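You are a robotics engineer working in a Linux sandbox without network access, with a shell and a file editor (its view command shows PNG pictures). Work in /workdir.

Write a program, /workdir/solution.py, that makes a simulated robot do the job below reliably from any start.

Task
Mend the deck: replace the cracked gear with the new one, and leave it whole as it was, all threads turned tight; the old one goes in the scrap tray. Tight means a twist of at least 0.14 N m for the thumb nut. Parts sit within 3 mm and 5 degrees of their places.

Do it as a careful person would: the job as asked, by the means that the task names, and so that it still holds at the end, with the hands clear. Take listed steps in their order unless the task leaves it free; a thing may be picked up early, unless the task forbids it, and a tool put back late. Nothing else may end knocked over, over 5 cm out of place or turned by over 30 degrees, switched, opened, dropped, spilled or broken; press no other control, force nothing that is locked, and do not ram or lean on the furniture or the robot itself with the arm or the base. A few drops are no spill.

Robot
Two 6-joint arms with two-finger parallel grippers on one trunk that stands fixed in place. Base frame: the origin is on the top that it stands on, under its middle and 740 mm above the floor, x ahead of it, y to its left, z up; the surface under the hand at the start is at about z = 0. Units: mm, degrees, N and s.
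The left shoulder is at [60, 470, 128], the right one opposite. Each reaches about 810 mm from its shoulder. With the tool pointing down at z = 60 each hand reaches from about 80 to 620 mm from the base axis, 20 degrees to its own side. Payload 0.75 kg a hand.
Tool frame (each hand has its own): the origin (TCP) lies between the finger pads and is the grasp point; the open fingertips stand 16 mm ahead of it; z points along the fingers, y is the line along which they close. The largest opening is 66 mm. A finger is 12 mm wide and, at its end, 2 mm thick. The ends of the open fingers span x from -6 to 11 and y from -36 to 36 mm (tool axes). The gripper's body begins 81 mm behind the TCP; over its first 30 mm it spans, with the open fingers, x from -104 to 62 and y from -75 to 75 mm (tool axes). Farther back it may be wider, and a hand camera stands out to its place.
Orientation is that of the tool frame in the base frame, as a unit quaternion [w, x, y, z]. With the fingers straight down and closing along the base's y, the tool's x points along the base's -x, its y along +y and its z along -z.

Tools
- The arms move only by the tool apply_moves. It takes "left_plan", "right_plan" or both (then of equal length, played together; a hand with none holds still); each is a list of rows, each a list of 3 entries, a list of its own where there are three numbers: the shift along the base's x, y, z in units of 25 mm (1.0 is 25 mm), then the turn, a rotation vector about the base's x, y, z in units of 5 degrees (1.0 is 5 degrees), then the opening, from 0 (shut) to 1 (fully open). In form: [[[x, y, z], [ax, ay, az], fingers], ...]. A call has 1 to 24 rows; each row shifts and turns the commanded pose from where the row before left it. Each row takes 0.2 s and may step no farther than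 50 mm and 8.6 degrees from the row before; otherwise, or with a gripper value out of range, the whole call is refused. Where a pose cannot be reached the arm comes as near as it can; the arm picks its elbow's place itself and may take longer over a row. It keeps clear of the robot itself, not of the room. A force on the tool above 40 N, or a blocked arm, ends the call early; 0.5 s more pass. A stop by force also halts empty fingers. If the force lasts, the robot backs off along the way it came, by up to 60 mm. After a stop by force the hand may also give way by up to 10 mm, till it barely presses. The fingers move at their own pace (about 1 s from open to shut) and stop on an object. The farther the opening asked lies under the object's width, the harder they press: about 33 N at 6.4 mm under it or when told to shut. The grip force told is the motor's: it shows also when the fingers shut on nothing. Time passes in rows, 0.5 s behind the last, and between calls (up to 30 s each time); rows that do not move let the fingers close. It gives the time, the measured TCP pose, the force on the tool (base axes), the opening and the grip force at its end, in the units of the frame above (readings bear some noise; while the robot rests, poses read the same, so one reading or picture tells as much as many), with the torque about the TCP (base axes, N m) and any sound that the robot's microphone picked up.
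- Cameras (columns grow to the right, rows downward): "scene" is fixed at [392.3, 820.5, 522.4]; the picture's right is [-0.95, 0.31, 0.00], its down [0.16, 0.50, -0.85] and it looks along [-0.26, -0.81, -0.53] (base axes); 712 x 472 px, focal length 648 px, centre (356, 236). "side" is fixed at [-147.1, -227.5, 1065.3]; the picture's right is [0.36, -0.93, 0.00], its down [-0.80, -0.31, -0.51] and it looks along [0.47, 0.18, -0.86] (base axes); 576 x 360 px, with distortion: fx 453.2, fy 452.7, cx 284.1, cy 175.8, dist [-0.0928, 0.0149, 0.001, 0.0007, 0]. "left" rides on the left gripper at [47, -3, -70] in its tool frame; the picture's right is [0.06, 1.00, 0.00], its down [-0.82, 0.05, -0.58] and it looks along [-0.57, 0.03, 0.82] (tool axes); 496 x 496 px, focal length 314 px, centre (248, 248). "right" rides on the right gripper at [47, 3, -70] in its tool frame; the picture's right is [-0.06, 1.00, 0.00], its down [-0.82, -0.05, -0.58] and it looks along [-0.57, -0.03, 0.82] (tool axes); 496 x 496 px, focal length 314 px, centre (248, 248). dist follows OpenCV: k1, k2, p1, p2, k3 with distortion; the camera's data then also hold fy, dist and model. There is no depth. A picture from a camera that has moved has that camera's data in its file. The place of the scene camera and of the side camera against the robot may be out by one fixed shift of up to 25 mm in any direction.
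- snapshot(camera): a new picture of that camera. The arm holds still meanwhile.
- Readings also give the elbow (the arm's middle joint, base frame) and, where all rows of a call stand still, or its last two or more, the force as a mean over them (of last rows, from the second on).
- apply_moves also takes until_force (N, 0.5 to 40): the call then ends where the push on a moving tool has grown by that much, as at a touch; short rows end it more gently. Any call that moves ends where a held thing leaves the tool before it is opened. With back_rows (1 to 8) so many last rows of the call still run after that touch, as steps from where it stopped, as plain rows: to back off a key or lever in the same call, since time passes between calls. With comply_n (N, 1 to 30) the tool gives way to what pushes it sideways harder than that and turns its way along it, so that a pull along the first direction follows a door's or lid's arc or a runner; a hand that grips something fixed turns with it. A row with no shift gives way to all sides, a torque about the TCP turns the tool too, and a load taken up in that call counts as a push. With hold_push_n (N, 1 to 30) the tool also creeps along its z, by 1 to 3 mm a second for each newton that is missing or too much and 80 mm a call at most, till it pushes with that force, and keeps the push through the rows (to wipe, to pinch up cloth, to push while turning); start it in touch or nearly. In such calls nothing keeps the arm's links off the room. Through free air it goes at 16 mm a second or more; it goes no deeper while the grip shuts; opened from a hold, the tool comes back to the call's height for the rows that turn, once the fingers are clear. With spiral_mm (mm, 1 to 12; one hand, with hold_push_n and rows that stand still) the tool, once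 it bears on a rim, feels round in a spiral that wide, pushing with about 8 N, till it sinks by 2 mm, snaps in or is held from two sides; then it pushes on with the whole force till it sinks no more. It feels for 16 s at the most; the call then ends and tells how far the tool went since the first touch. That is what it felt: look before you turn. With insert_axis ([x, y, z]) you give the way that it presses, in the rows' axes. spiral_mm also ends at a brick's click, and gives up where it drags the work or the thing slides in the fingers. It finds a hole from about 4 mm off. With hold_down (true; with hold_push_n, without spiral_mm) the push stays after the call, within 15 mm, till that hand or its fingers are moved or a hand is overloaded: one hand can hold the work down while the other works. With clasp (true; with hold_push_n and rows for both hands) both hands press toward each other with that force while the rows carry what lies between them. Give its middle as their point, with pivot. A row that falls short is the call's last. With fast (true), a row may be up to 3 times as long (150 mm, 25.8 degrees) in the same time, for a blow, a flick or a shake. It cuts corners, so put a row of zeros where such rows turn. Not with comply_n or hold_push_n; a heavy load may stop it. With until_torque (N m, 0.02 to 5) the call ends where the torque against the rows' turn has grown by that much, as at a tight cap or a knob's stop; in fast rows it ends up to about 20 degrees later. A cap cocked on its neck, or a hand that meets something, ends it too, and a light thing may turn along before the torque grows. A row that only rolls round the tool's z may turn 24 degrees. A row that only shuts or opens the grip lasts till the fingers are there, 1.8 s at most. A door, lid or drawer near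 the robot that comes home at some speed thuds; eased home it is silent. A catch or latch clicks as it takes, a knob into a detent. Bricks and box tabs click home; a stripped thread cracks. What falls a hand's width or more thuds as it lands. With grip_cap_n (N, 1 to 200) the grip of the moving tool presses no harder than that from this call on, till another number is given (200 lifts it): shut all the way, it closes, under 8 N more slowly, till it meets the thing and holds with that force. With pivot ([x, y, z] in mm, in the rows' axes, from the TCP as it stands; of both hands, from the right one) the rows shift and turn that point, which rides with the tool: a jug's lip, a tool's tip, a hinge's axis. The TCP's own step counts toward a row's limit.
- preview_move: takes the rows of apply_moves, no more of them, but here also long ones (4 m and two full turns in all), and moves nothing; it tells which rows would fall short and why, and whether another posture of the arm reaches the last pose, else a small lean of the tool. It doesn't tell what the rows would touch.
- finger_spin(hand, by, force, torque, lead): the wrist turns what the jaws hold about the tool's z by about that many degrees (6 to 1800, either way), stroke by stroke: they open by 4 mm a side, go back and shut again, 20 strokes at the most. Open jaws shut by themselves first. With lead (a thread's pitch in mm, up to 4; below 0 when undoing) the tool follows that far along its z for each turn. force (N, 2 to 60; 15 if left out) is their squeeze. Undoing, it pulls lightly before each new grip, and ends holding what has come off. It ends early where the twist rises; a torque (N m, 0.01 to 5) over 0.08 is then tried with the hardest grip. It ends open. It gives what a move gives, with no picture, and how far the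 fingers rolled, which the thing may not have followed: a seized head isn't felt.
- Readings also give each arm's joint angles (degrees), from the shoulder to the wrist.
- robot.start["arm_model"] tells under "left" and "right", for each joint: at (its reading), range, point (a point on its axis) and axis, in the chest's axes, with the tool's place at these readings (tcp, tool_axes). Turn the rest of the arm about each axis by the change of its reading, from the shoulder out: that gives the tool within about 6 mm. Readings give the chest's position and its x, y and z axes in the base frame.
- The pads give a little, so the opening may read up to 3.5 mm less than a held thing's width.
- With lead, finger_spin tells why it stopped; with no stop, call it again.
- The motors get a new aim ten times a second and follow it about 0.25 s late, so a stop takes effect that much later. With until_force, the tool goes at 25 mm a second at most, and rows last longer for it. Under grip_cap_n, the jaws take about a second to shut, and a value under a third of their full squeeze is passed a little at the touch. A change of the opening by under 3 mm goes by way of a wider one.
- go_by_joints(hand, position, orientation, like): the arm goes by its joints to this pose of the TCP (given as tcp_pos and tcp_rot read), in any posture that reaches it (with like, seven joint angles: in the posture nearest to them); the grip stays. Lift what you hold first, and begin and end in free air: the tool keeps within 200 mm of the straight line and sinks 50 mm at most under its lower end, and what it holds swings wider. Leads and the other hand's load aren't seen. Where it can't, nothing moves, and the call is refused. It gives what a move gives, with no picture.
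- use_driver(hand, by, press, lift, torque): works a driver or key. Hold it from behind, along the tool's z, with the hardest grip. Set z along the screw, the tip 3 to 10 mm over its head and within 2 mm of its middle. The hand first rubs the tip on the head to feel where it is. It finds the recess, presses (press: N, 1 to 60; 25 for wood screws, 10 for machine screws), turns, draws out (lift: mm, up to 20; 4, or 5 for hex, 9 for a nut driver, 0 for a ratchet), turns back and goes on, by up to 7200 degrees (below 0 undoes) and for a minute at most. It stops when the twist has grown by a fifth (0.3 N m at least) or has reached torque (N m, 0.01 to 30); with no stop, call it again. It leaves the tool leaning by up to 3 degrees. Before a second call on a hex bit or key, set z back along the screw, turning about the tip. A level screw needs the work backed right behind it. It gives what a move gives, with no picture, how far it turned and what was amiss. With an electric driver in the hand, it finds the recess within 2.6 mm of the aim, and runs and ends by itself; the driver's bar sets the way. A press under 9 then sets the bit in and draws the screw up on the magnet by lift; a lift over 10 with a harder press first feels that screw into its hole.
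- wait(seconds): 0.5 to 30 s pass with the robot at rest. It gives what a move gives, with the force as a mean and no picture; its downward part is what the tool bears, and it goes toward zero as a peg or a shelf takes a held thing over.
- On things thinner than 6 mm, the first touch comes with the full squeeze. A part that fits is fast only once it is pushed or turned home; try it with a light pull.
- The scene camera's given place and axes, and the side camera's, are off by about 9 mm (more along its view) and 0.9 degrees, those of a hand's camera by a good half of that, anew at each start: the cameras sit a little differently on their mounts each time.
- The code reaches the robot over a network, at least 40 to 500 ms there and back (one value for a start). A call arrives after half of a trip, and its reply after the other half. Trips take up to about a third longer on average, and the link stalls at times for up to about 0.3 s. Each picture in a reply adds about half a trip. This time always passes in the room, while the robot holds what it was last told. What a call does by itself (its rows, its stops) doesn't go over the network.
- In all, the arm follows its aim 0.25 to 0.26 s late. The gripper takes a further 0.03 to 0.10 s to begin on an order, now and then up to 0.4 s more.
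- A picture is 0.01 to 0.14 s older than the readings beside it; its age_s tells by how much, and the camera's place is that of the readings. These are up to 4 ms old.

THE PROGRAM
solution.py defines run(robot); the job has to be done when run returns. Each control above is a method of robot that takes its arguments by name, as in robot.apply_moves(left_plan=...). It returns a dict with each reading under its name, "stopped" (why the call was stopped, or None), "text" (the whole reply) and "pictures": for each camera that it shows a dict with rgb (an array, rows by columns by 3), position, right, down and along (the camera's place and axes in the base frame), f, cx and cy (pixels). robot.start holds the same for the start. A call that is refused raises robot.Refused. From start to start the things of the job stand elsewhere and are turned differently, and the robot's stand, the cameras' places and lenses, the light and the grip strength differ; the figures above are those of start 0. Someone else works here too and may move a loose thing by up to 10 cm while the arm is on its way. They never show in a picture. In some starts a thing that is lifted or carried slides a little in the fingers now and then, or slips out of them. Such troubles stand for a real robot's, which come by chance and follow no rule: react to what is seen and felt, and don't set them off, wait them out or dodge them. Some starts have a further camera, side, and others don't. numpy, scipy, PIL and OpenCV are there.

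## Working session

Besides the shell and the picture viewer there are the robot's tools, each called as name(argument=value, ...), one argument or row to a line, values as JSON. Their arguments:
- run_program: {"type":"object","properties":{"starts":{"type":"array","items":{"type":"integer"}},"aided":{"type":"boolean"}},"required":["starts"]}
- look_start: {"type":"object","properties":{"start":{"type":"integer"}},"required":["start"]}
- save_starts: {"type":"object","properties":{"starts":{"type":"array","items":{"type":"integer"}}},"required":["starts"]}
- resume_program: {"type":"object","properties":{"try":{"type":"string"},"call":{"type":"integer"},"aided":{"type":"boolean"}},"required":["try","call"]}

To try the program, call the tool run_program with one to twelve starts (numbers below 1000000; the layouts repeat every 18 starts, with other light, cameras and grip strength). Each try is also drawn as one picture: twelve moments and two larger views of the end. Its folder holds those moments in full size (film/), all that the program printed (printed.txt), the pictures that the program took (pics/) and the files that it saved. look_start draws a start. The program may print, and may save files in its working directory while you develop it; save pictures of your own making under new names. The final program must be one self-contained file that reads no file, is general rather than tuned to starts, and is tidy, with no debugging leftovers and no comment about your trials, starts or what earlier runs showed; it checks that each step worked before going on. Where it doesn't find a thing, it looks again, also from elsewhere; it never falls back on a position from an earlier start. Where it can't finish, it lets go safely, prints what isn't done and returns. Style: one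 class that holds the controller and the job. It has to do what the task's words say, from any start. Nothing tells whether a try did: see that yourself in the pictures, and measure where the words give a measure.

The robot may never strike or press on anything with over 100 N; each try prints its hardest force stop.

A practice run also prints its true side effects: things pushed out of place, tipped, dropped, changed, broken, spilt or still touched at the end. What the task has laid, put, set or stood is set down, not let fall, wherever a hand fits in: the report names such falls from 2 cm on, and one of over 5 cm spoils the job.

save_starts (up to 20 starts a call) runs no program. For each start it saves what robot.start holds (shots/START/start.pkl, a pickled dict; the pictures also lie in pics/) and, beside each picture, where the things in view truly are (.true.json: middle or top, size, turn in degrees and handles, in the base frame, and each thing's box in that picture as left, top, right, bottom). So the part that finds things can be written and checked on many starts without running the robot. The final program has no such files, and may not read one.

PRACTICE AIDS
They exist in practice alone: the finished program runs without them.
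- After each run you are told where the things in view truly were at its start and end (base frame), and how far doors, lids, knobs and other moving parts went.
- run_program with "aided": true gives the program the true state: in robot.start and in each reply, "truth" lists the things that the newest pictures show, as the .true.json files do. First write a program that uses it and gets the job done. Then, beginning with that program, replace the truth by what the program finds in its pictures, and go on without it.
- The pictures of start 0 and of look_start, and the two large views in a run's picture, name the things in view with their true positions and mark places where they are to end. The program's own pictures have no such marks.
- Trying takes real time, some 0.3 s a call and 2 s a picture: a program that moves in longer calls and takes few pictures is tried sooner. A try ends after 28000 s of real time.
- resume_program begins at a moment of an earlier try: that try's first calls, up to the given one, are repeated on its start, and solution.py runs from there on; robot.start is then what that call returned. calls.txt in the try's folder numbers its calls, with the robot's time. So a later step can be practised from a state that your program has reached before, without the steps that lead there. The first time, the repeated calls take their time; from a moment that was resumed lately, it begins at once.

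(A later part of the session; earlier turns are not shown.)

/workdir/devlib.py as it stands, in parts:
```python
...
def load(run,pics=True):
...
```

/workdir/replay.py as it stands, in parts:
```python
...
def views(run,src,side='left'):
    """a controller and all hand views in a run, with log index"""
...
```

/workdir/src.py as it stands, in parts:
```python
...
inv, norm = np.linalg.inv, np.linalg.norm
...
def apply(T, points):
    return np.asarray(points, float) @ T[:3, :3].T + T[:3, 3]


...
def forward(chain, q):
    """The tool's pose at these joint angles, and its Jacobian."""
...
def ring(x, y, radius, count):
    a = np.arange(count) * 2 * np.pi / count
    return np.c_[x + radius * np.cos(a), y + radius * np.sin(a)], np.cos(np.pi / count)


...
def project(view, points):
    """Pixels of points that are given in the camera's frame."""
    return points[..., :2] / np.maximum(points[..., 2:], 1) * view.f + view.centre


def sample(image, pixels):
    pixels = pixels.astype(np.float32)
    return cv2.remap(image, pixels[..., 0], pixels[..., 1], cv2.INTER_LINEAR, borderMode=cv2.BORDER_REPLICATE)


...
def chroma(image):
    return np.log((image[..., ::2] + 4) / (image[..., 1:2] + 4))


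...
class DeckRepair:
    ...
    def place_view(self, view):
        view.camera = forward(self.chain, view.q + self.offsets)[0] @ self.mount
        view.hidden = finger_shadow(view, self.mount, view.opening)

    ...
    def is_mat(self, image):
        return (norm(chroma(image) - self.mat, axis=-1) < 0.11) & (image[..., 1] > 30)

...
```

View /tmp/m.png

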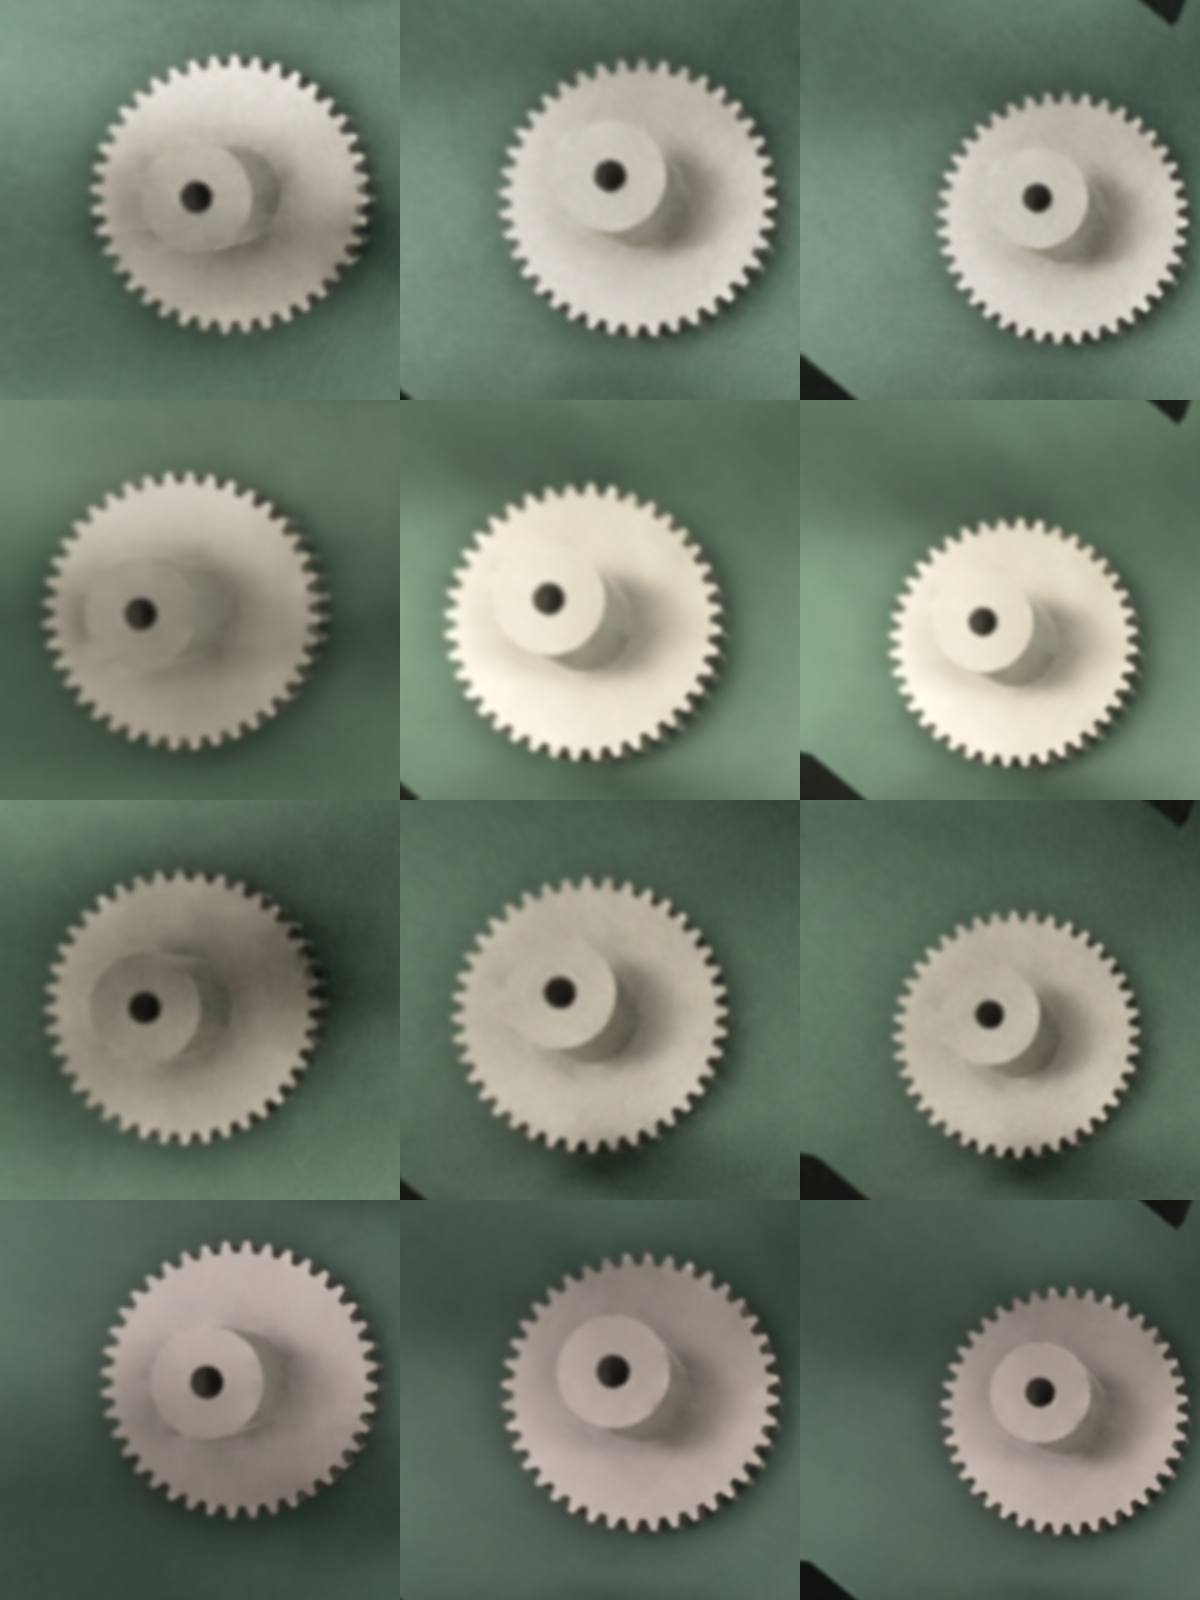

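```bash
cd /workdir && cat > an16.py <<'E'
import src,pickle; from src import *; from replay import *
for s in (2,3,6,8,9,11,12,13,15,16,17):
    R,j,V=views(f'014_start{s}',src); vars(j).update(pickle.load(open(f'runs/014_start{s}/state_setup.pkl','rb')))
    for v in V: j.place_view(v)
    def col(v,pts):
        c=sample(v.image,project(v,apply(inv(v.camera),np.array(pts)))[None])[0]; c=np.median(c,0); m=np.median(v.image[j.is_mat(v.image)][:,1]); return np.r_[chroma(c)-j.mat,c[1]/m]
    v=V[5]; ringp=lambda x,y,r,z:apply(j.deck,np.c_[ring(x,y,r,12)[0],np.full(12,z)])
    nut=col(v,np.r_[ringp(52,0,6,71),ringp(-52,0,6,71)]); br=col(v,apply(j.deck,[[x,0,58.5] for x in (-30,-20,-10,10,20,30)])); og=col(v,apply(j.deck,[[x,-15,38] for x in (-6,-3,0,3,6)]))
    v=V[-5]; c=forward(j.chain,v.q+j.offsets)[0][:3,3]; g=col(v,np.c_[ring(c[0],c[1],10,24)[0],np.full(24,5)])
    v=V[-1]; ch=chroma(v.image)-j.mat; m=ch[...,0]>.7; t=np.percentile(ch[m],[10,50,90],axis=0)
    print(s,'mat',j.mat,'nut',nut,'bridge',br,'old',og,'gear',g,'tray',t.ravel())
E
python3 an16.py
```

```text
2 mat [-0.19 -0.13] nut [ 0.36 -0.88  1.18] bridge [0.19 0.12 1.38] old [0.2  0.12 1.36] gear [0.21 0.07 1.31] tray [ 0.77 -0.07  0.92  0.03  1.44  0.05]
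3 mat [-0.26 -0.09] nut [ 0.32 -0.46  1.42] bridge [0.23 0.1  1.45] old [ 0.47 -0.34  0.72] gear [0.25 0.07 1.43] tray [ 0.74 -0.05  0.85  0.05  1.53  0.06]
6 mat [-0.19 -0.17] nut [ 0.48 -1.22  0.81] bridge [0.2  0.11 1.05] old [ 0.47 -0.43  0.87] gear [0.21 0.1  1.4 ] tray [ 0.78 -0.09  0.88  0.02  1.56  0.04]
8 mat [-0.19 -0.14] nut [ 0.29 -0.27  1.25] bridge [0.2  0.12 1.22] old [ 0.54 -0.59  0.58] gear [0.23 0.09 1.66] tray [ 0.9  -0.14  1.06  0.01  1.53  0.04]
9 mat [-0.22 -0.11] nut [ 0.46 -1.1   1.11] bridge [0.2  0.11 1.41] old [ 0.35 -0.05  0.86] gear [0.24 0.06 1.24] tray [ 0.78 -0.09  1.    0.03  1.74  0.06]
11 mat [-0.21 -0.17] nut [ 0.51 -1.22  0.82] bridge [0.22 0.13 1.41] old [ 0.46 -0.31  0.91] gear [0.26 0.06 1.11] tray [ 0.92 -0.14  1.16 -0.    1.86  0.04]
12 mat [-0.25 -0.1 ] nut [ 0.42 -1.04  1.12] bridge [0.2  0.11 1.31] old [ 0.45 -0.31  0.91] gear [0.22 0.08 1.42] tray [ 0.87 -0.13  1.13  0.    1.93  0.03]
13 mat [-0.18 -0.11] nut [ 0.48 -1.09  1.07] bridge [0.21 0.12 1.25] old [ 0.48 -0.31  0.72] gear [0.24 0.07 1.68] tray [ 0.81 -0.05  0.97  0.05  1.71  0.07]
15 mat [-0.18 -0.15] nut [ 0.4  -1.01  1.14] bridge [0.21 0.12 1.28] old [ 0.45 -0.28  0.84] gear [0.23 0.09 1.45] tray [ 0.76 -0.07  0.97  0.03  1.39  0.06]
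16 mat [-0.21 -0.13] nut [ 0.29 -0.45  1.36] bridge [0.2  0.12 1.36] old [ 0.47 -0.36  0.76] gear [0.22 0.09 1.47] tray [ 0.75 -0.1   0.89  0.03  1.66  0.05]
17 mat [-0.27 -0.06] nut [ 0.5  -1.12  0.92] bridge [0.21 0.11 1.18] old [ 0.5  -0.41  0.9 ] gear [0.25 0.06 1.18] tray [ 0.78 -0.07  0.99  0.05  1.61  0.07]
```

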